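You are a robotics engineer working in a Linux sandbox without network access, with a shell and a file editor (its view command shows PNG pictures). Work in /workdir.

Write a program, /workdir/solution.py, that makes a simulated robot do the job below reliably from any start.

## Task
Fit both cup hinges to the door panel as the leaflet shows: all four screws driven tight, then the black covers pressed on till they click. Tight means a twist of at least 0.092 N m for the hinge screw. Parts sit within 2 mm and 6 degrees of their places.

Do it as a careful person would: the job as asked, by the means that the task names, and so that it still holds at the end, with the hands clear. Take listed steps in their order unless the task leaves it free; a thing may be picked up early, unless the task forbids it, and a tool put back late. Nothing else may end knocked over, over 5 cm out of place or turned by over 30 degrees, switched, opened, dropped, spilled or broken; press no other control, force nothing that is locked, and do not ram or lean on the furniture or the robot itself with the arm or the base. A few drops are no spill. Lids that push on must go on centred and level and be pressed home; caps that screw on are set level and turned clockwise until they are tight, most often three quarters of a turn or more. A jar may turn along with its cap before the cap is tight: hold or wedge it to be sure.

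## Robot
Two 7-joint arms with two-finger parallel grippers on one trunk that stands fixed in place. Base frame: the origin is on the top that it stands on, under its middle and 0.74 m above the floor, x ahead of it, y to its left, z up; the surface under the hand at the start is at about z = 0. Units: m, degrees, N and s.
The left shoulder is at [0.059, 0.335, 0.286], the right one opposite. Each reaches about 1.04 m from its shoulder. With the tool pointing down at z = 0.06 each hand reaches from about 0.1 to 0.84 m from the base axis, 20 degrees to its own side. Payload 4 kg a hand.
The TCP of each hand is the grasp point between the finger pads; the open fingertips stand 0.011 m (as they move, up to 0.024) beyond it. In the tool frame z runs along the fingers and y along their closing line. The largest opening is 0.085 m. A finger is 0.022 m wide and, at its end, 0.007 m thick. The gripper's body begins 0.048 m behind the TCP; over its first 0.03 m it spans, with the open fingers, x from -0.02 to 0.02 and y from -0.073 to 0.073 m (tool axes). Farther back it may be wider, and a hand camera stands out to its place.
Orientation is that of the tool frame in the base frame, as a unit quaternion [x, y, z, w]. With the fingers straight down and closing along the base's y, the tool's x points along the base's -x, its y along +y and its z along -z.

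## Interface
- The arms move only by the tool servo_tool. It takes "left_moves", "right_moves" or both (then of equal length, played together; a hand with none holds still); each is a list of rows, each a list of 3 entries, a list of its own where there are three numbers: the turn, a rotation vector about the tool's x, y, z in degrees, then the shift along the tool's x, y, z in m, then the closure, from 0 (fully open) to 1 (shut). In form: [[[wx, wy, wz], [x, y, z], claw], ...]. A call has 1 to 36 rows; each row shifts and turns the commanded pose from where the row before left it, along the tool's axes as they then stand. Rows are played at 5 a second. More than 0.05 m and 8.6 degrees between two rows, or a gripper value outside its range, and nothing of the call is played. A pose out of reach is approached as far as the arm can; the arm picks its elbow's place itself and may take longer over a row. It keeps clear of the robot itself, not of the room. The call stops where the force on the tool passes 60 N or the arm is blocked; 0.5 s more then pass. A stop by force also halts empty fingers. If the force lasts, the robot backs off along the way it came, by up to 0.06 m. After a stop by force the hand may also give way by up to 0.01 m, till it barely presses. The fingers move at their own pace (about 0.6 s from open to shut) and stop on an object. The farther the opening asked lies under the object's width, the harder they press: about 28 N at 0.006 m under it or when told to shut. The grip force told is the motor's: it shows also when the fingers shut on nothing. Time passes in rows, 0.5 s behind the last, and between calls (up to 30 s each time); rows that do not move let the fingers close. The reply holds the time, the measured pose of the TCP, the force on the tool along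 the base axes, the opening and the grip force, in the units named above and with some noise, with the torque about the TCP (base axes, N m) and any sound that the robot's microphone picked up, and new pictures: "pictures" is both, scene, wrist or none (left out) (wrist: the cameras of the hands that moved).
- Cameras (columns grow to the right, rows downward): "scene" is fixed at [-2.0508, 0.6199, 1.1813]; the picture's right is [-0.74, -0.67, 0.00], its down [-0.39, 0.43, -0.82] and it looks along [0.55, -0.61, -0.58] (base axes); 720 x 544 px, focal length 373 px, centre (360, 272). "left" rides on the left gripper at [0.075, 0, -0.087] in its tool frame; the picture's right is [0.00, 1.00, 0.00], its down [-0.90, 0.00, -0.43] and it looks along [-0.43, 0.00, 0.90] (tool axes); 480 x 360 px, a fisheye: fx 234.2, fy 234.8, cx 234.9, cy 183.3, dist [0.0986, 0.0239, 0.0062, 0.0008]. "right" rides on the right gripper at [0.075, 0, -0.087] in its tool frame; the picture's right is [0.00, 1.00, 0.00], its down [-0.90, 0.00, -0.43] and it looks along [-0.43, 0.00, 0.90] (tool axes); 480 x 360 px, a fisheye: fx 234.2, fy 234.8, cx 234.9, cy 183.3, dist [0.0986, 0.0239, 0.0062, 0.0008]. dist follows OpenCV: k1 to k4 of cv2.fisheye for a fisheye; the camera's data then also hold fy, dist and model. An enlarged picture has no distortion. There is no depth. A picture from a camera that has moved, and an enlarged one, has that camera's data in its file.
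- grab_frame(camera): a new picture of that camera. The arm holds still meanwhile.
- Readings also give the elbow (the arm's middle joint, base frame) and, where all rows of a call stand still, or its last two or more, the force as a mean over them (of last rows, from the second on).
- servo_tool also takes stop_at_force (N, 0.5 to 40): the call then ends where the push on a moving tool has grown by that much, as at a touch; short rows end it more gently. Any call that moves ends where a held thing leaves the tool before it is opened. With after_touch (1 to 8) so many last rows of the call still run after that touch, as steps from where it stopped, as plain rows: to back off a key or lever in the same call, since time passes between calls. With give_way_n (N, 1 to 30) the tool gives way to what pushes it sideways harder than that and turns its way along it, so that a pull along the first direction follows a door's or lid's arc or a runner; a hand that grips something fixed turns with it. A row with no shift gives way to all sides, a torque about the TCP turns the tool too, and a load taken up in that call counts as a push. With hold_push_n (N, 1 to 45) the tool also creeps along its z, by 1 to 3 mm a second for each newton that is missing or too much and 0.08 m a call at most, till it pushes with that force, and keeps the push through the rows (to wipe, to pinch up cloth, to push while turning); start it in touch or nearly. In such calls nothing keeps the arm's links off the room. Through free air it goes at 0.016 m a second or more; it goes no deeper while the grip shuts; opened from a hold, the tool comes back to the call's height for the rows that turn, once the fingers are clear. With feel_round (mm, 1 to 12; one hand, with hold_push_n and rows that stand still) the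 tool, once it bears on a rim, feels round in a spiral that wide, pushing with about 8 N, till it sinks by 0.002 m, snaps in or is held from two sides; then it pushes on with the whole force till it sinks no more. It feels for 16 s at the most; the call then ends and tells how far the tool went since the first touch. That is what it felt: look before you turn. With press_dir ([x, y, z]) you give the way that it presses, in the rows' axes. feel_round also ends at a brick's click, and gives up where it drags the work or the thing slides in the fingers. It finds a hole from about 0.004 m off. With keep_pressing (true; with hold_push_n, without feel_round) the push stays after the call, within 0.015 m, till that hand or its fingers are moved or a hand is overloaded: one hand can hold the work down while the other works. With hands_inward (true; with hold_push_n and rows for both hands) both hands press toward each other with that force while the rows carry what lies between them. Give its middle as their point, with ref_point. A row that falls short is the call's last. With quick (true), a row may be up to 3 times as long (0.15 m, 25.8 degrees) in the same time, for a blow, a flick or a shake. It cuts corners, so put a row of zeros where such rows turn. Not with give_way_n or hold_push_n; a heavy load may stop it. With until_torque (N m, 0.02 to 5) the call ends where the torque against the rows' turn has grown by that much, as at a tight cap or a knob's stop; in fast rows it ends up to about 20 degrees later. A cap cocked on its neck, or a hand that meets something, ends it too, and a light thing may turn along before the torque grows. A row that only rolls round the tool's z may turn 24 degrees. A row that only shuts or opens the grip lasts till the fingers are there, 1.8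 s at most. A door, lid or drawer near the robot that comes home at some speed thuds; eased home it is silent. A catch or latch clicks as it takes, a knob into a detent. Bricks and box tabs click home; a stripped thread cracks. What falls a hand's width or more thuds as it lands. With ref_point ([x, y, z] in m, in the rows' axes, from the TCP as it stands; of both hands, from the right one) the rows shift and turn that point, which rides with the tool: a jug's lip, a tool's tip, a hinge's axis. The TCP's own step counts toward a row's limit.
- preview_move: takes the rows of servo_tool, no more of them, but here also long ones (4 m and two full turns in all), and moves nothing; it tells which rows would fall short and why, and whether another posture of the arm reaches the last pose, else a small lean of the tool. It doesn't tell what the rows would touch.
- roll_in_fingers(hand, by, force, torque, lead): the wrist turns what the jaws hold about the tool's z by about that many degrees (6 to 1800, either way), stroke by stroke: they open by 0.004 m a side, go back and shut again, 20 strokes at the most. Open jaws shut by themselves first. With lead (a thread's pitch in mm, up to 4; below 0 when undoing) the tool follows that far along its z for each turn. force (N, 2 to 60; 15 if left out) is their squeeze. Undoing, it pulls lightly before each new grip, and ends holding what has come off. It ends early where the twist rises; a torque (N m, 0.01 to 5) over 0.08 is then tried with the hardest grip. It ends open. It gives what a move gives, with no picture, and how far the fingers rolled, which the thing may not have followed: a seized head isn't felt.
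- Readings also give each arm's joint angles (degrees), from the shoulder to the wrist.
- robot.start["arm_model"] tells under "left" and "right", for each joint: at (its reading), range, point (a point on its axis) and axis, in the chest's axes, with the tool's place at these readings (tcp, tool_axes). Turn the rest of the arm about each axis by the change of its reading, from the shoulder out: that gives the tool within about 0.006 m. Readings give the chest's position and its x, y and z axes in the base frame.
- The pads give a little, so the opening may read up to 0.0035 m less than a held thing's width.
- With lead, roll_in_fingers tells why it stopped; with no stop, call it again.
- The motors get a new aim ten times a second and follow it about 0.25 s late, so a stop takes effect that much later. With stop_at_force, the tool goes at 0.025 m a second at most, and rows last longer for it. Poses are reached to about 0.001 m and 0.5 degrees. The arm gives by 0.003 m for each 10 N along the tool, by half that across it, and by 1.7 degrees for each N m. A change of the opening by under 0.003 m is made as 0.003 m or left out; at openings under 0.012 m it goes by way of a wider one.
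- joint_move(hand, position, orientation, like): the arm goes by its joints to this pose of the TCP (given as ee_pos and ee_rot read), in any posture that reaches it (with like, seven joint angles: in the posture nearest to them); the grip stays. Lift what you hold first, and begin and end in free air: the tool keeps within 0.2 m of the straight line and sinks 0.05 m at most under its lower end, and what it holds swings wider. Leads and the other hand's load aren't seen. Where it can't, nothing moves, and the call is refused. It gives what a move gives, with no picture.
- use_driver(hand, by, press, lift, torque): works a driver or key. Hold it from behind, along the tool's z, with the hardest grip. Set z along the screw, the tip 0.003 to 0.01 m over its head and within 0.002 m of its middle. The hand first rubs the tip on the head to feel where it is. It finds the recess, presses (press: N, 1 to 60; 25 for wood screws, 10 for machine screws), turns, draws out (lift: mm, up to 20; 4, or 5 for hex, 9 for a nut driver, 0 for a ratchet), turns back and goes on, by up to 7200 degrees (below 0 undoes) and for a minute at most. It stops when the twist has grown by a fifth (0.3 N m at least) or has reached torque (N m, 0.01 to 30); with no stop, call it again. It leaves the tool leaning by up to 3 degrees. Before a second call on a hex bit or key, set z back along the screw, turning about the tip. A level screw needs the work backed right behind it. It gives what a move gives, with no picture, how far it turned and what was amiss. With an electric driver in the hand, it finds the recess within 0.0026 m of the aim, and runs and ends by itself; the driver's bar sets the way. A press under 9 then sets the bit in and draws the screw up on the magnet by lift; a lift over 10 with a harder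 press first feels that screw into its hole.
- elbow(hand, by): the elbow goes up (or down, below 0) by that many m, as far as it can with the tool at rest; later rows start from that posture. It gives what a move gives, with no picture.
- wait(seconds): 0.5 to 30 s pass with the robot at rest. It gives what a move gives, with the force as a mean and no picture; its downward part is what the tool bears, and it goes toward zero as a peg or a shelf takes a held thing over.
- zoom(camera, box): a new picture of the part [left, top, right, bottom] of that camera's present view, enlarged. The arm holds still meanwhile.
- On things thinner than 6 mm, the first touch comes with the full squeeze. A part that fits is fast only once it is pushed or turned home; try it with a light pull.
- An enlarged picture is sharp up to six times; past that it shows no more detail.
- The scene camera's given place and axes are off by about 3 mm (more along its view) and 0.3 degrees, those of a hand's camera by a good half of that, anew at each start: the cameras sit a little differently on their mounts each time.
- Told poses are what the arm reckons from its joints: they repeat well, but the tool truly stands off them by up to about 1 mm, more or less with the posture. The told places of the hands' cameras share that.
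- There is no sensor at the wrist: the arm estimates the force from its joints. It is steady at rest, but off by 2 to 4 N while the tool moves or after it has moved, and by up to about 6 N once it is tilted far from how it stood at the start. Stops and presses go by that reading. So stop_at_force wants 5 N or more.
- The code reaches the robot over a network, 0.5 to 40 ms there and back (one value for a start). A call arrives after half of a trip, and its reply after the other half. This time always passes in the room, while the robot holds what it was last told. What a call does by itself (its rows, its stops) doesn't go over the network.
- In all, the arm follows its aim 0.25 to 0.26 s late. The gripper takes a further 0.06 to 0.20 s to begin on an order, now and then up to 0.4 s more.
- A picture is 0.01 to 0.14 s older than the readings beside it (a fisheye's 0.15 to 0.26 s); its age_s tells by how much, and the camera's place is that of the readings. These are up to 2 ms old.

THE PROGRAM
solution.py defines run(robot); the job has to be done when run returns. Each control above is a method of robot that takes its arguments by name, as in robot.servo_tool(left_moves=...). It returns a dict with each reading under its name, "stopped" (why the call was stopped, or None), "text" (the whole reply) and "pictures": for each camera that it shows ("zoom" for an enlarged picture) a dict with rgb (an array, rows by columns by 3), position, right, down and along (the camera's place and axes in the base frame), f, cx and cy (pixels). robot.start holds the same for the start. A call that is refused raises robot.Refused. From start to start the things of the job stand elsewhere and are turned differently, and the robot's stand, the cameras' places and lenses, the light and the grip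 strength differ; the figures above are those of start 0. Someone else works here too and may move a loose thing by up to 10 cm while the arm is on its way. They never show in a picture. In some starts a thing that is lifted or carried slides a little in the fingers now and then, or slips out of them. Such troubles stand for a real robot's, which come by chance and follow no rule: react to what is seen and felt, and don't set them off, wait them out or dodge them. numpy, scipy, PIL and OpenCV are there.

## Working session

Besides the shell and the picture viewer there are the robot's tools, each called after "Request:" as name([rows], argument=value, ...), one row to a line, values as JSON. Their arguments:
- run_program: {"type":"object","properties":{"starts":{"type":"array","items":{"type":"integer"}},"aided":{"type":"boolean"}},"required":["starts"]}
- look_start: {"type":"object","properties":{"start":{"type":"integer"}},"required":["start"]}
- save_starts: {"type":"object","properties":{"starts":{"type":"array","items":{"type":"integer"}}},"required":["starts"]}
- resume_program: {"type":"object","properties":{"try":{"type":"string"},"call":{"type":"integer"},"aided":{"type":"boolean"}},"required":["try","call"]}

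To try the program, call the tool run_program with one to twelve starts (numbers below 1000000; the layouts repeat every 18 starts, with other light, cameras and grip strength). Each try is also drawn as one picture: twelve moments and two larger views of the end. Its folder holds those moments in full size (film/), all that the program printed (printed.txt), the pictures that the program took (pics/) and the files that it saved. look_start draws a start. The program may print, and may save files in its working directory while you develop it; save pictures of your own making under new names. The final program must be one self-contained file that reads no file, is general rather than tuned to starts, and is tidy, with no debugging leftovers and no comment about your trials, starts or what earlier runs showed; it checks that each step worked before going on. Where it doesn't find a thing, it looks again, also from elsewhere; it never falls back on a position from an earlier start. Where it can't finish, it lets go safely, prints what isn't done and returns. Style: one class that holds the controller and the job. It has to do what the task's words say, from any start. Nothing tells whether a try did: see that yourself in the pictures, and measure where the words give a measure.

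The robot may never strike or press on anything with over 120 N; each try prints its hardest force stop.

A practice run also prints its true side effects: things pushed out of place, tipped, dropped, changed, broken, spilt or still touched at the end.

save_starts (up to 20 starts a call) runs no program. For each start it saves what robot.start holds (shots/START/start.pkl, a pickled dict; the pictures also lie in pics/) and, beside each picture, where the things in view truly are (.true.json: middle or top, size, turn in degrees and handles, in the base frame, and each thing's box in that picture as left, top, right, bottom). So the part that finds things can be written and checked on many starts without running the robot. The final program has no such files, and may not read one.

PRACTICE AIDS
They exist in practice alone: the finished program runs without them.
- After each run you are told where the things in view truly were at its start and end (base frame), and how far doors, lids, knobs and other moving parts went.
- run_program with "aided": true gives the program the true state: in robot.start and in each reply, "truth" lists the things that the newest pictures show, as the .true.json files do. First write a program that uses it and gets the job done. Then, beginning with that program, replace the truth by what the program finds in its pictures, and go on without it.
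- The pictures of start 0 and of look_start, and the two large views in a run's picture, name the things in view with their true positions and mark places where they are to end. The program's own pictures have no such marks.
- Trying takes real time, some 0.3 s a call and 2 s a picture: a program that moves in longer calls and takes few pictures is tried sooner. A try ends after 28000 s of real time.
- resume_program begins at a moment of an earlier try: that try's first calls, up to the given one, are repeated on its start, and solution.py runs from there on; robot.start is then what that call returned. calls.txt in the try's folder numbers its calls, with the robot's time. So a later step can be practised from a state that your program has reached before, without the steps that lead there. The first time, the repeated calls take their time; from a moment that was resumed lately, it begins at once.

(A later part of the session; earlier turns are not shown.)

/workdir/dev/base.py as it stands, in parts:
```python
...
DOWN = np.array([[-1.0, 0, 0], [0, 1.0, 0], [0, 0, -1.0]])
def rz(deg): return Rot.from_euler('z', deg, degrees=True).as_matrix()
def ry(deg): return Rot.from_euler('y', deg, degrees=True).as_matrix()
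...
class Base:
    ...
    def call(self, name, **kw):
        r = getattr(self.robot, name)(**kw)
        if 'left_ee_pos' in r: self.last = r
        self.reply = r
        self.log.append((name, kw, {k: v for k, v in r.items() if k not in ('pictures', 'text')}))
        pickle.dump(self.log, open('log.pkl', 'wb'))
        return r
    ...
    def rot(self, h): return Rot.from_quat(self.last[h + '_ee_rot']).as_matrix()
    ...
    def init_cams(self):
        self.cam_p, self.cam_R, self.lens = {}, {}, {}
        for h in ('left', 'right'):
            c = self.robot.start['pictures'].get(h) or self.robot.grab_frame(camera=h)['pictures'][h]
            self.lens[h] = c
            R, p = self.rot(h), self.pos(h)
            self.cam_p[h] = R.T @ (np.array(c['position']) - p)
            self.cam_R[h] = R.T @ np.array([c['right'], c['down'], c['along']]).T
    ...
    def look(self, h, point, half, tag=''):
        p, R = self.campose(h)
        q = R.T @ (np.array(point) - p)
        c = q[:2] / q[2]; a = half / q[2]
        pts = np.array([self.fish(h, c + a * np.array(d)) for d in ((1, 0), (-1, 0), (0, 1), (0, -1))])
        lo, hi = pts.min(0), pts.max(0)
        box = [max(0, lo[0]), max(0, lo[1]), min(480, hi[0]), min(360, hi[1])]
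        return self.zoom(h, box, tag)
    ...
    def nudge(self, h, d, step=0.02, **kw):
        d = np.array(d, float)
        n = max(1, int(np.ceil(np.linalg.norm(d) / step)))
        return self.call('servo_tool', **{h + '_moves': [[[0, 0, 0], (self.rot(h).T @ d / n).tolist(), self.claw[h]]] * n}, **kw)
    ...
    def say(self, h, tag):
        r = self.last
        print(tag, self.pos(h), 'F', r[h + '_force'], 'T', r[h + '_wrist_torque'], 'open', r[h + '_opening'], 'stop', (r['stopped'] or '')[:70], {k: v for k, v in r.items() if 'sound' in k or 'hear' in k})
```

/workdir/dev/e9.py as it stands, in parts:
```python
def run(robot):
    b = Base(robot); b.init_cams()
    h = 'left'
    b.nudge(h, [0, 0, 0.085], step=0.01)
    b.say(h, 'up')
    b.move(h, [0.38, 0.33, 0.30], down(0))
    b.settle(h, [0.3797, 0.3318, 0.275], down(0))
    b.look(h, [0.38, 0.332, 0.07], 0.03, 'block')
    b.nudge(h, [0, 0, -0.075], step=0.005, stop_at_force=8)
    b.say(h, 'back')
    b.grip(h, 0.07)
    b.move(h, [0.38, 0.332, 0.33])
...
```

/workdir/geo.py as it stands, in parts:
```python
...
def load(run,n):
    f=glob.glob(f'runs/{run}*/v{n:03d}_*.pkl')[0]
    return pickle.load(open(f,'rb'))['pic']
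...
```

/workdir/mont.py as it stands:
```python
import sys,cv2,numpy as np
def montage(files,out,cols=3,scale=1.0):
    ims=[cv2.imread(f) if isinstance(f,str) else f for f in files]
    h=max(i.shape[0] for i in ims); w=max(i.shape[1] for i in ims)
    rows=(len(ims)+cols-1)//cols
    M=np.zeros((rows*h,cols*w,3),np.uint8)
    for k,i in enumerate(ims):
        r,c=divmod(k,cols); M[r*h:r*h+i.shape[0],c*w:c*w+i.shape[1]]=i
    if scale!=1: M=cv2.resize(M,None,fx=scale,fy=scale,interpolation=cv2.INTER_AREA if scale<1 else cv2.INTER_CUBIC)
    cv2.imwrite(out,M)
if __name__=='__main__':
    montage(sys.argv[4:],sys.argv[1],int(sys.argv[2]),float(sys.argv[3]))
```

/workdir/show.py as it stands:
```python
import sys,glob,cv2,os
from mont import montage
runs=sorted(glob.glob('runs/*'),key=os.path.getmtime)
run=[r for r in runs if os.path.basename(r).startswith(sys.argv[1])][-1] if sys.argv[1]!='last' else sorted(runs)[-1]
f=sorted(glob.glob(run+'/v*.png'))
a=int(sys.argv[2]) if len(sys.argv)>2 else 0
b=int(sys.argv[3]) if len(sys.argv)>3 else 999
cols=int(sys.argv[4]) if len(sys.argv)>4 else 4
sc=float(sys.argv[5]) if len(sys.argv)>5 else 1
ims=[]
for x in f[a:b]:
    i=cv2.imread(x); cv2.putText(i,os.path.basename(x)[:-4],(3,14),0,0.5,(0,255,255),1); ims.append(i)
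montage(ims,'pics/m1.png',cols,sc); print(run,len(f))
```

Request:
resume_program(try="011_start0", call=148)

```text
start 0: the program ran to its end; ended at 241 s after 54 calls; force stops 0; side effects: hg cover is still touched; picture: runs/012_start0/film.png
truly, at the start (base frame, m): laminated door panel middle [0.305, 0.115, 0.009], turned -90.0 degrees; cup hinge middle [0.303, -0.138, 0.038], turned 154.0 degrees; cup hinge middle [0.408, -0.087, 0.038], turned -86.0 degrees; hinge screw middle [0.079, 0.067, 0.004], turned -77.0 degrees; hinge screw middle [0.193, -0.195, 0.004], turned 51.0 degrees; hinge screw middle [0.107, -0.022, 0.003], turned 76.0 degrees; hinge screw middle [0.091, 0.038, 0.003], turned 84.0 degrees; hinge cover middle [0.098, -0.13, 0.005], turned 176.0 degrees; hinge cover middle [0.49, -0.203, 0.005], turned 146.0 degrees; door hinges leaflet middle [0.556, 0.133, 0.133], turned -92.0 degrees; electric cross screwdriver middle [0.38, 0.332, 0.159], turned 0.0 degrees; plywood drawer bottom middle [0.422, -0.32, 0.084], turned -90.0 degrees; way bar (green end pushed in: it drives in; red: o middle [0.38, 0.327, 0.108], slid to 0.005 (shut -0.005, open 0.005); electric cross screwdriver shaft middle [0.38, 0.333, 0.055], turned to -0.0 degrees (shut 0.0, open 360.0); tool block middle [0.38, 0.333, 0.035], turned 0.0 degrees; long divider middle [0.389, -0.32, 0.032], turned -90.0 degrees
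truly, at the end (base frame, m): laminated door panel middle [0.326, 0.165, 0.009], turned -127.0 degrees; cup hinge middle [0.303, -0.138, 0.038], turned 154.0 degrees; cup hinge middle [0.338, 0.051, 0.044], turned -126.0 degrees; hinge screw middle [0.079, 0.067, 0.004], turned -77.0 degrees; hinge screw middle [0.343, 0.074, 0.015], turned 111.0 degrees; hinge screw middle [0.107, -0.022, 0.003], turned 76.0 degrees; hinge screw middle [0.091, 0.038, 0.003], turned 84.0 degrees; hinge cover middle [0.098, -0.13, 0.005], turned 176.0 degrees; hinge cover middle [0.347, 0.029, 0.063], turned -178.0 degrees; electric cross screwdriver shaft middle [0.394, 0.258, 0.021], turned to -1902.4 degrees (shut 0.0, open 360.0); door hinges leaflet middle [0.604, 0.114, 0.133], turned -90.0 degrees; screw block middle [0.137, 0.116, 0.008], turned -93.0 degrees; way bar (green end pushed in: it drives in; red: o middle [0.437, 0.29, 0.021], slid to 0.005 (shut -0.005, open 0.005); electric cross screwdriver middle [0.471, 0.327, 0.021], turned -138.0 degrees; tool block middle [0.389, 0.367, 0.035], turned -15.0 degrees; long divider middle [0.389, -0.32, 0.032], turned -90.0 degrees
truly, parts that move: way bar (green end pushed in: it drives in; red: o slides from -5 (shut) to 5 (open) mm: 5 at the start, 5 to 5 on the way, 5 at the end; electric cross screwdriver shaft turns from 0 (shut) to 360 (open) degrees: -0 at the start, -1902.4 to -0 on the way, -1902.4 at the end
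up [0.3705 0.0548 0.3056] F [-2.8, 0.5, -10.1] T [-0.52, 0.46, 0.11] open 0.0421 stop  {'heard': 'click'}
move left [0.38 0.33 0.3 ] err [ 4.1 -0.5  3. ] [ 0.46 -1.26 -1.03] F [-0.2, -2.1, -2.2] stop  t 188.3 J [-67.4, 18.2, -85.5, 103.4, 19.7, 74.9, 158.2]
settle 6 [0.2 0.2 0.1] J [-64.5, 20.1, -82.2, 107.1, 21.1, 71.3, 155.6]
back [0.3798 0.3314 0.2695] F [1.0, -0.2, -2.5] T [-0.23, 0.08, 0.01] open 0.0421 stop stopped in row 3 (left hand): the force on the tool changed by as much {}
grip 0.07 0.0704 0.1
grip 0.085 0.0849 0.2
settle 5 [-0.2 -0.2 -0.2] J [5.2, 43.9, -16.7, 105.4, 20.8, 33.8, 21.5]
grip 0 0.066 27.7
cover [ 0.4903 -0.2028  0.0207] F [-1.4, 0.6, 0.5] T [-0.08, -0.14, -0.14] open 0.066 stop  {}
move right [0.36 0.03 0.05] err [ 2.3 -0.7  9.3] [ 0.46  0.12 -0.13] F [-0.1, -5.8, 24.7] stop  t 224.4 J [22.6, 48.5, -43.9, 99.8, 42.6, 49.4, 94.7]
move right [0.3732 0.0303 0.049 ] err [-1.2  1.1 -6.8] [-0.    0.11  0.45] F [1.7, -0.7, 4.9] stop stopped in row 1 (right hand): the held thing left the tool; the commanded pose  t 225.7 J [23.3, 50.9, -42.6, 98.3, 44.0, 49.1, 95.3]
settle 4 [ 0.1 -0.1  0.4] J [22.9, 50.3, -43.0, 98.1, 43.4, 49.7, 95.8]
touch [0.3744 0.031  0.0439] F [1.2, -1.0, -2.4] T [0.14, 0.12, 0.09] open 0.006 stop stopped in row 6 (right hand): the force on the tool changed by as muc {}
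press [0.3748 0.0309 0.043 ] F [1.7, -2.8, -0.9] T [0.21, 0.2, 0.26] open 0.006 stop  {}
press [0.3745 0.0309 0.0422] F [-0.1, -5.0, 2.4] T [0.23, 0.3, 0.27] open 0.006 stop  {}
press [0.3745 0.0309 0.0422] F [0.9, -4.1, 3.5] T [0.21, 0.35, 0.24] open 0.006 stop  {}
press [0.3745 0.031  0.0421] F [-0.5, -4.3, 7.8] T [0.2, 0.4, 0.26] open 0.006 stop  {}
press [0.3747 0.0309 0.0372] F [0.4, -3.9, 0.4] T [0.04, 0.17, 0.25] open 0.006 stop  {}
press [0.3746 0.0309 0.0357] F [0.9, -3.7, 0.4] T [0.1, 0.26, 0.24] open 0.006 stop  {}
press [0.3743 0.0309 0.0337] F [1.2, -2.8, 0.1] T [0.08, 0.21, 0.22] open 0.006 stop  {}
press [0.3745 0.031  0.0327] F [1.1, -3.5, 1.0] T [0.09, 0.2, 0.14] open 0.006 stop  {}
```

```bash
cd /workdir; python3 show.py last 0 16 4 0.75; tail -1 $(ls -d runs/* | tail -1)/calls.txt
```

```text
runs/012_start0 8
202 240.9 s zoom
```

View /workdir/pics/m1.png

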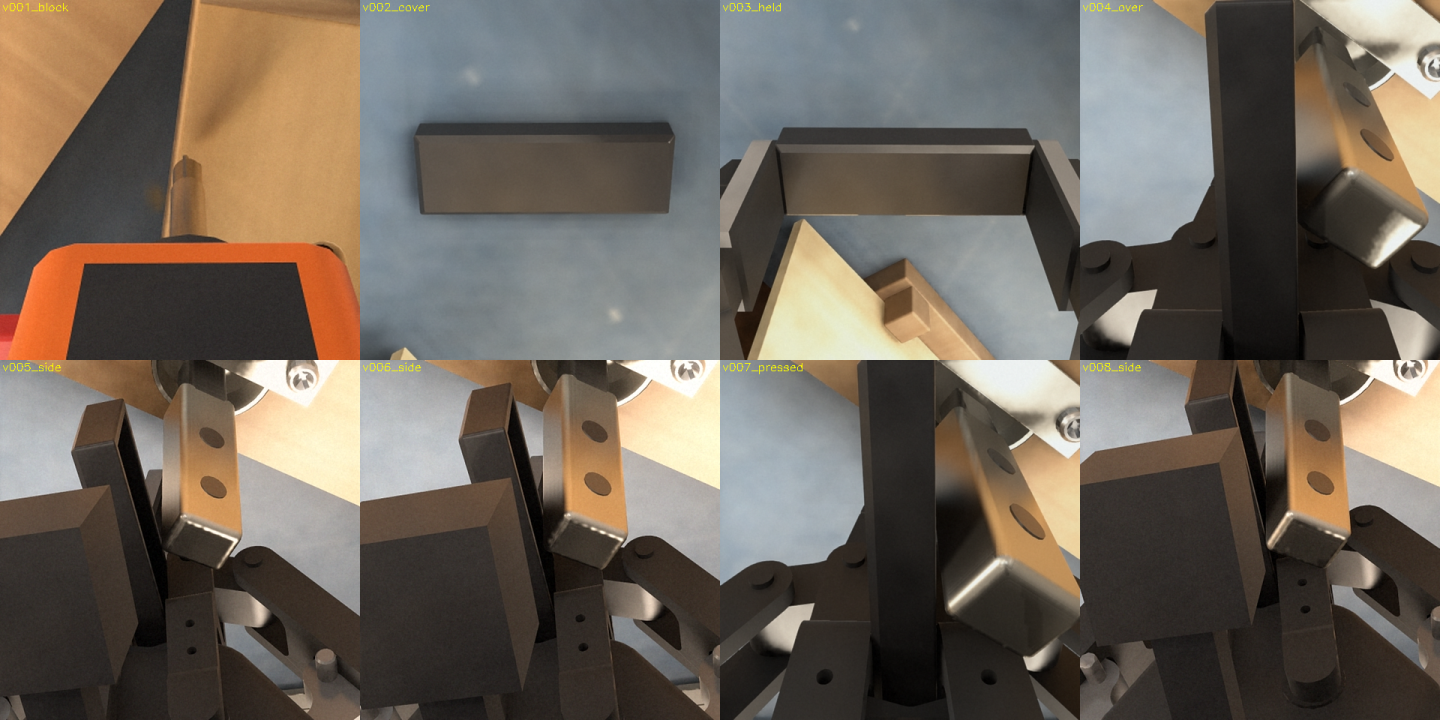

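```bash
cd /workdir
cat > dev/e10.py <<'E'
def run(robot):
    b = Base(robot); b.init_cams()
    h = 'left'
    def st(tag):
        r = b.call('wait', seconds=0.5)
        b.say(h, tag)
        print('   ', np.degrees(Rot.from_matrix(b.rot(h) @ DOWN.T).as_rotvec()).round(1))
    st('start')
    b.look('right', [0.373, 0.0525, 0.025], 0.02, 'side')
    for i in range(6):
        b.nudge(h, [0, 0, 0.002], step=0.001)
        if 'heard' in b.last: print(b.last['heard'])
        st('up')
        b.look('right', [0.373, 0.0525, 0.025], 0.02, 'side')
    for a in (-5, -5, -5):
        b.call('servo_tool', left_moves=[[[0, 0, a], [0, 0, 0], 1]])
        st('turn')
    b.look('right', [0.373, 0.0525, 0.025], 0.02, 'side')
E
cat dev/base.py dev/e10.py > solution.py
```

```text
(no output)
```

Request:
resume_program(try="011_start0", call=148)

```text
start 0: the program ran to its end; ended at 202 s after 29 calls; force stops 0; side effects: hg tools power is still touched; picture: runs/013_start0/film.png
truly, at the start (base frame, m): laminated door panel middle [0.305, 0.115, 0.009], turned -90.0 degrees; cup hinge middle [0.303, -0.138, 0.038], turned 154.0 degrees; cup hinge middle [0.408, -0.087, 0.038], turned -86.0 degrees; hinge screw middle [0.079, 0.067, 0.004], turned -77.0 degrees; hinge screw middle [0.193, -0.195, 0.004], turned 51.0 degrees; hinge screw middle [0.107, -0.022, 0.003], turned 76.0 degrees; hinge screw middle [0.091, 0.038, 0.003], turned 84.0 degrees; hinge cover middle [0.098, -0.13, 0.005], turned 176.0 degrees; hinge cover middle [0.49, -0.203, 0.005], turned 146.0 degrees; door hinges leaflet middle [0.556, 0.133, 0.133], turned -92.0 degrees; electric cross screwdriver middle [0.38, 0.332, 0.159], turned 0.0 degrees; plywood drawer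 bottom middle [0.422, -0.32, 0.084], turned -90.0 degrees; way bar (green end pushed in: it drives in; red: o middle [0.38, 0.327, 0.108], slid to 0.005 (shut -0.005, open 0.005); electric cross screwdriver shaft middle [0.38, 0.333, 0.055], turned to -0.0 degrees (shut 0.0, open 360.0); tool block middle [0.38, 0.333, 0.035], turned 0.0 degrees; long divider middle [0.389, -0.32, 0.032], turned -90.0 degrees
truly, at the end (base frame, m): laminated door panel middle [0.305, 0.115, 0.009], turned -90.0 degrees; cup hinge middle [0.303, -0.138, 0.038], turned 154.0 degrees; cup hinge middle [0.382, 0.03, 0.044], turned -89.0 degrees; hinge screw middle [0.079, 0.067, 0.004], turned -77.0 degrees; hinge screw middle [0.373, 0.053, 0.015], turned 148.0 degrees; hinge screw middle [0.107, -0.022, 0.003], turned 76.0 degrees; hinge screw middle [0.091, 0.038, 0.003], turned 84.0 degrees; hinge cover middle [0.098, -0.13, 0.005], turned 176.0 degrees; hinge cover middle [0.49, -0.203, 0.005], turned 146.0 degrees; electric cross screwdriver middle [0.373, 0.053, 0.186], turned 16.0 degrees; way bar (green end pushed in: it drives in; red: o middle [0.374, 0.049, 0.136], slid to 0.005 (shut -0.005, open 0.005); electric cross screwdriver shaft middle [0.373, 0.053, 0.083], turned to -1839.3 degrees (shut 0.0, open 360.0); door hinges leaflet middle [0.556, 0.133, 0.133], turned -92.0 degrees; screw block middle [0.145, 0.115, 0.008], turned -90.0 degrees; plywood drawer bottom middle [0.422, -0.32, 0.084], turned -90.0 degrees; long divider middle [0.353, -0.32, 0.032], turned -90.0 degrees
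truly, parts that move: way bar (green end pushed in: it drives in; red: o slides from -5 (shut) to 5 (open) mm: 5 at the start, 5 to 5 on the way, 5 at the end; electric cross screwdriver shaft turns from 0 (shut) to 360 (open) degrees: -0 at the start, -1839.3 to -0 on the way, -1839.3 at the end
start [0.3726 0.0538 0.2206] F [-0.6, -0.7, -5.2] T [-0.08, -0.05, 0.1] open 0.0421 stop  {}
    [-0.8 -0.2  1.3]
up [0.3727 0.0537 0.2242] F [-0.1, -0.3, -2.2] T [0.01, 0.13, -0.1] open 0.0421 stop  {}
    [-0.7 -0.2  1. ]
up [0.3727 0.054  0.2251] F [-0.4, 0.2, -2.1] T [-0.2, 0.0, -0.08] open 0.0421 stop  {}
    [-0.7 -0.2  1. ]
up [0.3725 0.054  0.2274] F [-0.1, -0.8, -3.0] T [0.01, -0.01, -0.21] open 0.0421 stop  {}
    [-0.7 -0.2  1. ]
up [0.3726 0.0539 0.2294] F [-0.3, -1.1, -2.9] T [0.05, 0.0, -0.2] open 0.0421 stop  {}
    [-0.7 -0.2  1. ]
up [0.3721 0.054  0.2314] F [0.1, -0.5, -3.3] T [-0.26, -0.06, -0.31] open 0.0421 stop  {}
    [-0.7 -0.2  1. ]
up [0.3719 0.0539 0.2337] F [0.0, 0.3, -3.8] T [-0.17, -0.06, -0.29] open 0.0421 stop  {}
    [-0.7 -0.2  1. ]
turn [0.3726 0.0537 0.2332] F [-0.4, -0.3, -3.2] T [-0.21, -0.18, -0.22] open 0.0421 stop  {}
    [-0.6 -0.1  6.2]
turn [0.3728 0.0539 0.233 ] F [0.4, -0.2, -3.4] T [-0.12, 0.13, -0.04] open 0.0421 stop  {}
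    [-0.6 -0.1 11.3]
turn [0.3727 0.0538 0.2328] F [-1.1, -0.7, -3.5] T [-0.1, 0.04, -0.1] open 0.0421 stop  {}
    [-0.6 -0.1 16.3]
```

```bash
cd /workdir; python3 show.py last 0 16 4 0.7; tail -1 $(ls -d runs/* | tail -1)/calls.txt
```

```text
runs/013_start0 8
177 201.9 s zoom
```

View /workdir/pics/m1.png

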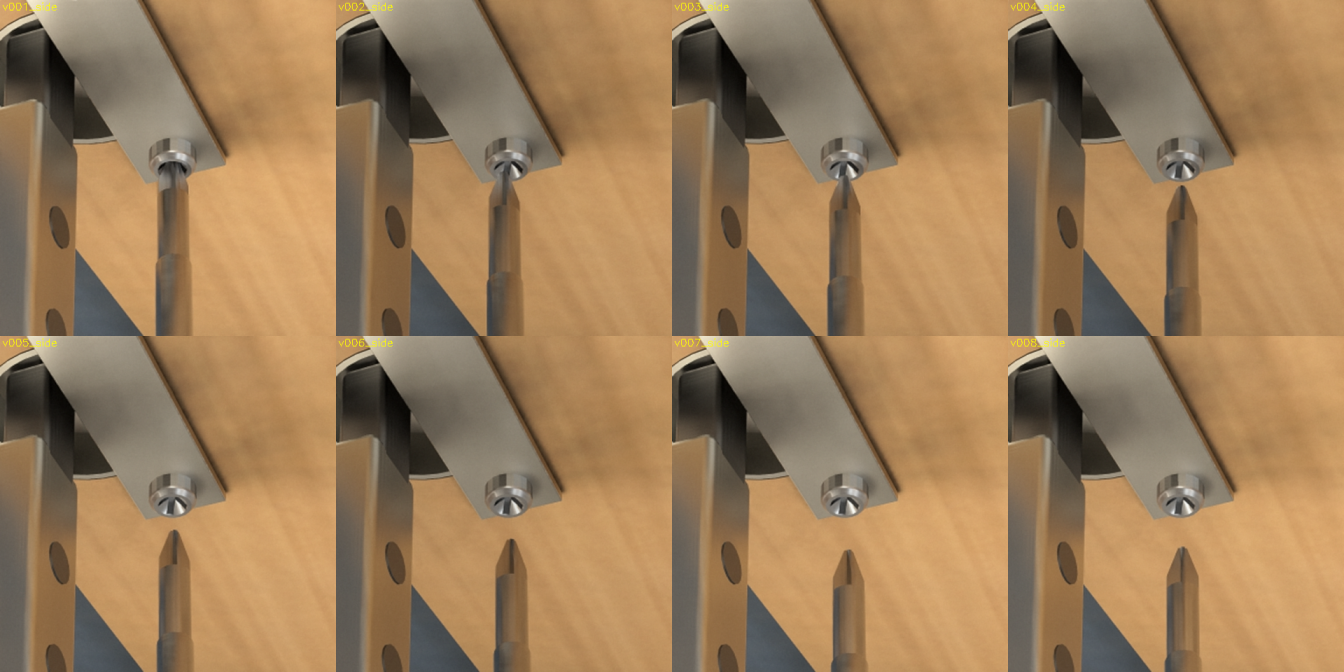

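```bash
cd /workdir
sed -i 's/\[0, 0, 0.085\], step=0.01/[0, 0, 0.07], step=0.01/' dev/e9.py; cat dev/base.py dev/e9.py > solution.py
```

```text
(no output)
```

Request:
resume_program(try="013_start0", call=176)

```text
start 0: the program ran to its end; ended at 264 s after 61 calls; force stops 0; side effects: hg cover is still touched; picture: runs/014_start0/film.png
truly, at the start (base frame, m): laminated door panel middle [0.305, 0.115, 0.009], turned -90.0 degrees; cup hinge middle [0.303, -0.138, 0.038], turned 154.0 degrees; cup hinge middle [0.408, -0.087, 0.038], turned -86.0 degrees; hinge screw middle [0.079, 0.067, 0.004], turned -77.0 degrees; hinge screw middle [0.193, -0.195, 0.004], turned 51.0 degrees; hinge screw middle [0.107, -0.022, 0.003], turned 76.0 degrees; hinge screw middle [0.091, 0.038, 0.003], turned 84.0 degrees; hinge cover middle [0.098, -0.13, 0.005], turned 176.0 degrees; hinge cover middle [0.49, -0.203, 0.005], turned 146.0 degrees; door hinges leaflet middle [0.556, 0.133, 0.133], turned -92.0 degrees; electric cross screwdriver middle [0.38, 0.332, 0.159], turned 0.0 degrees; plywood drawer bottom middle [0.422, -0.32, 0.084], turned -90.0 degrees; way bar (green end pushed in: it drives in; red: o middle [0.38, 0.327, 0.108], slid to 0.005 (shut -0.005, open 0.005); electric cross screwdriver shaft middle [0.38, 0.333, 0.055], turned to -0.0 degrees (shut 0.0, open 360.0); tool block middle [0.38, 0.333, 0.035], turned 0.0 degrees; long divider middle [0.389, -0.32, 0.032], turned -90.0 degrees
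truly, at the end (base frame, m): laminated door panel middle [0.306, 0.115, 0.009], turned -90.0 degrees; cup hinge middle [0.303, -0.138, 0.038], turned 154.0 degrees; cup hinge middle [0.383, 0.03, 0.044], turned -89.0 degrees; hinge screw middle [0.079, 0.067, 0.004], turned -77.0 degrees; hinge screw middle [0.107, -0.022, 0.003], turned 76.0 degrees; hinge screw middle [0.091, 0.038, 0.003], turned 84.0 degrees; hinge cover middle [0.098, -0.13, 0.005], turned 176.0 degrees; hinge cover middle [0.374, 0.03, 0.023], turned -89.0 degrees; door hinges leaflet middle [0.556, 0.133, 0.133], turned -92.0 degrees; screw block middle [0.145, 0.115, 0.008], turned -90.0 degrees; electric cross screwdriver middle [0.38, 0.332, 0.159], turned 0.0 degrees; tool block middle [0.38, 0.333, 0.035], turned 0.0 degrees; electric cross screwdriver shaft middle [0.381, 0.333, 0.055], turned to -1857.4 degrees (shut 0.0, open 360.0); way bar (green end pushed in: it drives in; red: o middle [0.38, 0.327, 0.108], slid to 0.005 (shut -0.005, open 0.005); long divider middle [0.389, -0.32, 0.032], turned -90.0 degrees; long divider middle [0.353, -0.32, 0.032], turned -90.0 degrees
truly, parts that move: way bar (green end pushed in: it drives in; red: o slides from -5 (shut) to 5 (open) mm: 5 at the start, 5 to 5 on the way, 5 at the end; electric cross screwdriver shaft turns from 0 (shut) to 360 (open) degrees: -0 at the start, -1857.4 to -0 on the way, -1857.4 at the end
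up [0.3725 0.054  0.3033] F [0.4, -0.5, -2.6] T [-0.14, 0.19, -0.24] open 0.0421 stop  {}
settle 9 [-0.2  0.6 -0.1] J [-64.0, 17.7, -79.1, 107.3, 18.6, 70.0, 158.9]
back [0.3799 0.3318 0.2056] F [0.6, -0.6, -2.1] T [-0.19, 0.19, 0.08] open 0.0421 stop stopped in row 15 (left hand): the force on the tool changed by as muc {}
grip 0.07 0.0704 0.2
grip 0.085 0.0849 0.1
settle 7 [-0.2 -0.1  0.1] J [5.2, 43.9, -16.6, 105.4, 20.5, 33.7, 21.7]
grip 0 0.066 27.4
cover [ 0.4903 -0.2029  0.0203] F [-1.3, 0.7, -0.4] T [-0.18, 0.0, 0.08] open 0.066 stop  {}
settle 6 [0.1 0.2 0.2] J [22.9, 50.4, -43.1, 98.0, 43.4, 50.0, 95.7]
touch [0.3743 0.0299 0.0396] F [0.7, -1.9, 1.1] T [0.0, -0.04, 0.05] open 0.066 stop stopped in row 13 (right hand): the force on the tool changed by as mu {}
press [0.3742 0.03   0.0396] F [2.3, -1.9, 2.4] T [-0.01, 0.13, 0.08] open 0.066 stop  {}
press [0.3742 0.0301 0.0395] F [1.6, -2.9, 6.6] T [-0.04, 0.14, 0.06] open 0.066 stop  {}
press [0.3743 0.0302 0.0394] F [1.4, -3.3, 8.7] T [-0.02, 0.17, 0.07] open 0.066 stop  {}
press [0.3744 0.0303 0.0393] F [0.5, -4.7, 12.8] T [-0.04, 0.17, 0.07] open 0.066 stop  {}
press [0.3744 0.0303 0.0393] F [0.2, -5.2, 14.9] T [-0.04, 0.2, 0.07] open 0.066 stop  {}
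press [0.3745 0.0303 0.0392] F [-0.6, -6.4, 19.0] T [-0.05, 0.2, 0.06] open 0.066 stop  {}
press [0.3746 0.0302 0.0382] F [-1.0, -6.5, 19.2] T [-0.15, 0.11, 0.01] open 0.066 stop  {'heard': 'snap'}
```

```bash
cd /workdir; python3 show.py last 0 16 4 0.75; tail -1 $(ls -d runs/* | tail -1)/calls.txt
```

```text
runs/014_start0 8
237 264.4 s zoom
```

View /workdir/pics/m1.png

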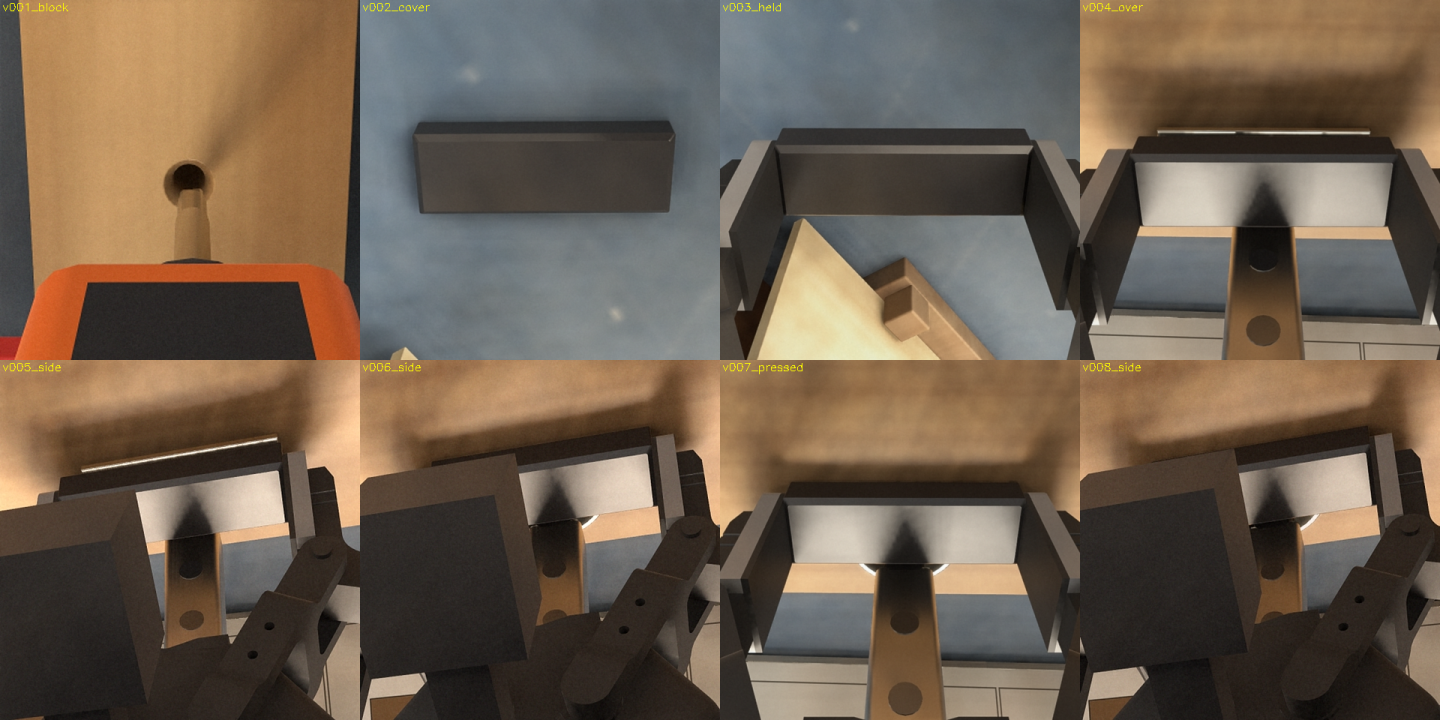

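```bash
cd /workdir
cat > kin.py <<'E'
import numpy as np, pickle
from scipy.spatial.transform import Rotation as Rot
def rotm(a,t):
    K=np.array([[0,-a[2],a[1]],[a[2],0,-a[0]],[-a[1],a[0],0]]); return np.eye(3)+np.sin(t)*K+(1-np.cos(t))*K@K
class Arm:
    def __init__(s,m,chest):
        s.q0=np.radians(m['at']); s.P=np.array(m['point'])+chest; s.A=np.array(m['axis']); s.A/=np.linalg.norm(s.A,axis=1)[:,None]
        s.tcp=np.array(m['tcp'])+chest; s.R=np.array(m['tool_axes']).T; s.lim=np.radians(m['range'])
    def fk(s,q):
        R=np.eye(3);t=np.zeros(3);P=[];A=[]
        for i in range(7):
            P.append(R@s.P[i]+t);A.append(R@s.A[i])
            Ri=rotm(s.A[i],q[i]-s.q0[i]); t=t+R@(s.P[i]-Ri@s.P[i]); R=R@Ri
        p=R@s.tcp+t;P=np.array(P);A=np.array(A)
        return p,R@s.R,np.vstack([np.cross(A,p-P).T,A.T]),P
E
python3 - <<'E'
from kin import *
import glob
np.set_printoptions(precision=1,suppress=True,linewidth=170)
st=pickle.load(open('shots/0/start.pkl','rb'))
arms={h:Arm(st['arm_model'][h],np.array(st['chest position'])) for h in ('left','right')}
data=[]
for f in sorted(glob.glob('runs/*/log.pkl')):
    log=pickle.load(open(f,'rb')); prev=log[0][2]
    for n,kw,r in log[1:]:
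        if 'left_ee_pos' not in r: continue
        for h in arms:
            rows=kw.get(h+'_moves')
            if n=='servo_tool' and rows and len(rows)>=2 and not r['stopped']:
                q=np.radians(prev[h+'_joint angles']); q1=np.radians(r[h+'_joint angles'])
                if abs(q1-q).max()>0.1: data.append((h,q,rows,q1))
        prev=r
pickle.dump(data,open('kin_data.pkl','wb'))
for h,q,rows,q1 in data[:42]:
    a=arms[h]; p,R,J,P=a.fk(q); q0=q.copy()
    for w,d,c in rows:
        for k in range(2):
            p=p+R@np.array(d)/2; R=R@Rot.from_rotvec(np.radians(w)/2).as_matrix()
            for it in range(2):
                pp,RR,J,P=a.fk(q); e=np.r_[p-pp,Rot.from_matrix(R@RR.T).as_rotvec()]
                q=q+J.T@np.linalg.solve(J@J.T+1e-5*np.eye(6),e)
    print(h[0],len(rows),np.degrees(q0),np.degrees(q1),np.degrees(q1-q))
E
```

```text
l 8 [-136.2  -24.5 -144.5  142.7  -63.    29.1  138.5] [-120.6   27.  -135.   108.8   18.3   90.6  102.4] [ 2.   1.6  0.3  0.3  0.8  0.6 -2.1]
r 9 [ -60.9   49.3 -104.3   81.3   49.6  106.6  148.4] [-13.   42.8 -84.   95.5  43.   82.  103.7] [ 0.1 -0.4  0.7  0.  -0.5 -0.3  0.4]
r 6 [-13.   42.9 -84.   95.5  43.   82.1 103.7] [ 29.6  52.5 -66.6  87.7  49.8  73.1  76.9] [ 0.1 -0.3  0.4  0.1 -0.1 -0.2 -0. ]
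r 13 [ 29.6  52.5 -66.6  87.7  49.8  73.1  76.9] [  9.1  56.6 -41.5 136.6  27.  -38.9  38.6] [-1.6  1.2 -2.4 -0.  -2.4  1.2  3.4]
r 3 [  9.1  56.6 -41.5 136.6  27.  -38.9  38.6] [ 11.1  65.4 -36.3 135.5  29.4 -45.   43.4] [-0.   0.3  0.1 -0.2  0.4 -0.1 -0.1]
r 13 [ 10.5  61.6 -38.1 136.3  28.3 -42.8  41.4] [ 29.   52.8 -64.7  90.6  50.   69.6  76.4] [-0.3 -0.2 -0.   0.  -0.3 -0.2  0.3]
r 3 [ 29.   52.8 -64.7  90.6  50.   69.6  76.4] [ 32.   45.8 -53.9 108.8  70.6  60.8  56.9] [-0.3  0.5 -0.6  0.1  0.5  0.4 -0.5]
r 3 [ 32.   45.8 -53.9 108.8  70.6  60.8  56.9] [ 32.7  51.  -49.  109.   77.1  57.1  53.7] [ 0.2 -0.1  0.5  0.  -0.2 -0.3  0.3]
l 12 [-120.5   26.8 -134.9  108.7   18.3   90.8  102.4] [-138.    17.7 -154.2  109.7    7.8   86.6   12.3] [10.6  0.9  6.2  0.2  2.3  0.3 -4.7]
l 11 [-138.    17.7 -154.2  109.7    7.8   86.6   12.3] [-133.     6.3 -150.5  113.3    3.6   72.3  -73.9] [18.8  0.2 15.5 -0.2  2.  -0.1 -4.1]
l 7 [-133.     6.3 -150.5  113.3    3.6   72.3  -73.9] [-138.9  -14.4 -152.3  127.   -49.3   38.2  -79.7] [-0.2  1.   0.3  0.4  1.6  0.5  0.1]
r 4 [ 49.   37.9 -23.6 109.7  57.4  41.3  66.6] [ 48.3  32.  -28.8 107.5  49.5  49.6  73. ] [ 0.8  0.8  0.1 -0.4  0.2  0.9 -0.3]
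r 5 [ 48.3  32.  -28.8 107.5  49.5  49.6  73. ] [ -7.3  15.5 -46.1 111.1  11.8  58.2 135.7] [-2.2 -0.3 -1.2  0.1 -1.1 -0.2  1.3]
l 6 [-138.9  -14.6 -152.4  127.3  -50.    37.7  -78.9] [-107.5    6.2 -137.2   97.3    4.1   87.2 -100.3] [18.5  1.3 15.7  0.4  1.8 -0.3 -3.3]
l 3 [-71.2  14.  -85.8  94.1  13.8  85.  164.3] [-62.8  22.8 -82.3 109.1  24.3  69.6 152.2] [-1.2  3.7 -5.   0.   4.2  1.7 -5. ]
l 3 [-62.8  22.8 -82.3 109.1  24.3  69.6 152.2] [-56.   26.5 -75.4 115.6  29.7  61.  146.7] [ 0.5  0.1  0.2 -0.2  0.1  0.4 -0.4]
l 10 [-56.6  26.3 -75.8 115.8  29.7  60.7 146.9] [-67.8  20.6 -87.8 102.8  21.3  77.2 155.1] [ 0.1  0.3 -0.2 -0.   0.3  0.2 -0.5]
l 7 [-67.8  20.6 -87.8 102.8  21.3  77.2 155.1] [ -0.3  28.2 -65.1  87.8  25.9  80.4 113.4] [ 0.  -0.3  0.2  0.2 -0.2 -0.2  0.1]
l 4 [ -0.3  28.2 -65.1  87.8  25.9  80.4 113.4] [  1.   31.8 -62.4  95.4  29.2  71.1 110.4] [-0.   0.1  0.1 -0.1 -0.3 -0.   0.4]
r 11 [ -7.1  15.6 -46.  111.1  12.   58.3 135.5] [  2.4  22.7 -28.4 142.6  49.8 -25.4 171.5] [ 12.4  -4.1  17.4  -0.1  17.7  -5.9 -18.2]
l 9 [  0.9  32.1 -61.3  98.4  30.1  67.1 108.4] [ -1.9  27.5 -65.2  87.7  23.7  80.2 113.5] [-0.7  0.1 -0.  -0.1 -1.2  0.1  0.2]
l 7 [ -1.9  27.5 -65.2  87.7  23.7  80.2 113.5] [-67.4  18.2 -85.5 103.4  19.7  74.9 158.2] [-0.9 -0.  -1.6 -0.1  0.9 -0.4  0.2]
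l 2 [-63.9  20.5 -81.6 107.8  21.6  70.4 155.1] [-69.7  17.7 -87.6  99.   17.9  80.5 159.1] [-0.   0.2 -0.4  0.   0.2 -0.1 -0.3]
l 4 [-69.7  17.7 -87.6  99.   17.9  80.5 159.1] [ -94.1   21.  -135.5  113.3   15.    82.2  134.4] [ 3.2  0.8  1.1  0.   1.1  0.4 -2.3]
r 11 [  2.4  22.7 -28.5 142.6  49.8 -25.3 171.4] [ -7.1  22.3 -61.3 102.6  20.9  67.7 119.3] [ 1.3 -1.5  3.2  0.1 -2.1 -0.8  2.2]
r 16 [ -7.1  22.3 -61.3 102.6  20.9  67.7 119.3] [ -0.2  24.1 -25.   89.2  11.1  69.   29. ] [ 1.6  0.5  1.1 -1.   0.1  0.3 -0.5]
r 4 [ -0.2  24.  -25.   89.2  11.1  68.9  29. ] [  3.2  37.4 -19.8 103.3  17.8  42.3  23.4] [ 0.3 -0.1  0.4 -0.1 -0.4  0.1  0.2]
r 4 [  3.2  37.4 -19.8 103.3  17.8  42.3  23.4] [  5.2  44.  -16.6 105.5  20.9  33.6  21.5] [-0.1  0.1 -0.1  0.   0.1 -0.1  0.5]
r 3 [  5.2  43.9 -16.7 105.4  20.8  33.8  21.5] [  3.2  38.4 -19.5 103.9  18.2  40.9  23.7] [-0.1 -0.1  0.   0.1 -0.1 -0.1  0.1]
r 4 [  3.2  38.4 -19.5 103.9  18.2  40.9  23.7] [  7.6  25.  -24.1  98.1  11.6  59.5  20.2] [ 0.3  0.1  0.5 -0.2 -0.   0.1 -0.1]
r 16 [  7.6  25.  -24.1  98.1  11.6  59.5  20.2] [ -5.2  27.3 -60.3 108.4  27.2  60.1 114. ] [-0.   0.9 -0.7 -0.4  0.8  0.4 -1.1]
r 4 [ -5.2  27.3 -60.3 108.4  27.2  60.1 114. ] [ 22.2  44.1 -46.9  99.1  39.1  54.3  95.8] [ 0.1 -0.3  0.1  0.1  0.  -0.   0. ]
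l 6 [ -93.8   21.  -134.8  113.1   14.8   82.3  134.8] [ -81.7  -12.8 -140.5  127.7   34.2   26.9  100.5] [ 3.6 -0.4  3.7  0.2 -1.6 -0.4  1.2]
l 8 [  2.6  29.5 -57.7  96.9  26.5  68.   96.8] [  1.   25.6 -60.3  88.   22.2  78.9 100.8] [-0.  -0.1  0.1  0.  -0.3 -0.   0.2]
l 7 [  1.   25.6 -60.3  88.   22.2  78.9 100.8] [-65.8  16.5 -80.8 103.6  16.6  74.5 160.4] [-2.   1.5 -3.4  0.5  1.5  0.3 -2.1]
l 3 [-54.9  23.2 -71.  115.8  26.   58.7 151.3] [-70.6  19.7 -90.9  99.4  20.1  81.  156.6] [-1.1  5.1 -7.1  0.3  5.2  1.7 -6.6]
l 4 [-70.6  19.7 -90.9  99.4  20.1  81.  156.6] [ -91.4   22.  -134.3  113.3   16.1   82.6  132.7] [ 3.7  1.   1.6 -0.1  1.2  0.8 -2.5]
r 11 [  2.4  22.7 -28.5 142.6  49.8 -25.3 171.4] [ -7.2  22.1 -61.2 102.7  20.8  67.4 119.8] [ 1.2 -1.7  3.3  0.2 -2.2 -1.1  2.7]
r 16 [ -7.2  22.1 -61.2 102.7  20.8  67.4 119.8] [ -0.1  24.5 -24.8  88.8  10.8  69.5  29.4] [ 1.5  0.7  1.1 -1.2 -0.1  0.7 -0.3]
r 4 [ -0.1  24.5 -24.7  88.9  10.8  69.4  29.2] [  3.3  37.3 -19.4 103.7  17.8  41.8  23.4] [ 0.4 -0.2  0.5  0.2 -0.2 -0.3 -0.1]
r 3 [  3.3  37.3 -19.4 103.7  17.8  41.8  23.4] [  5.2  44.  -16.6 105.4  20.5  33.7  21.7] [-0.1  0.1 -0.2 -0.1 -0.1  0.1  0.4]
r 3 [  5.2  43.9 -16.5 105.4  20.5  33.7  21.7] [  3.2  38.4 -19.3 103.9  18.   40.8  23.8] [-0.1 -0.1  0.   0.1 -0.1 -0.1  0.1]
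```

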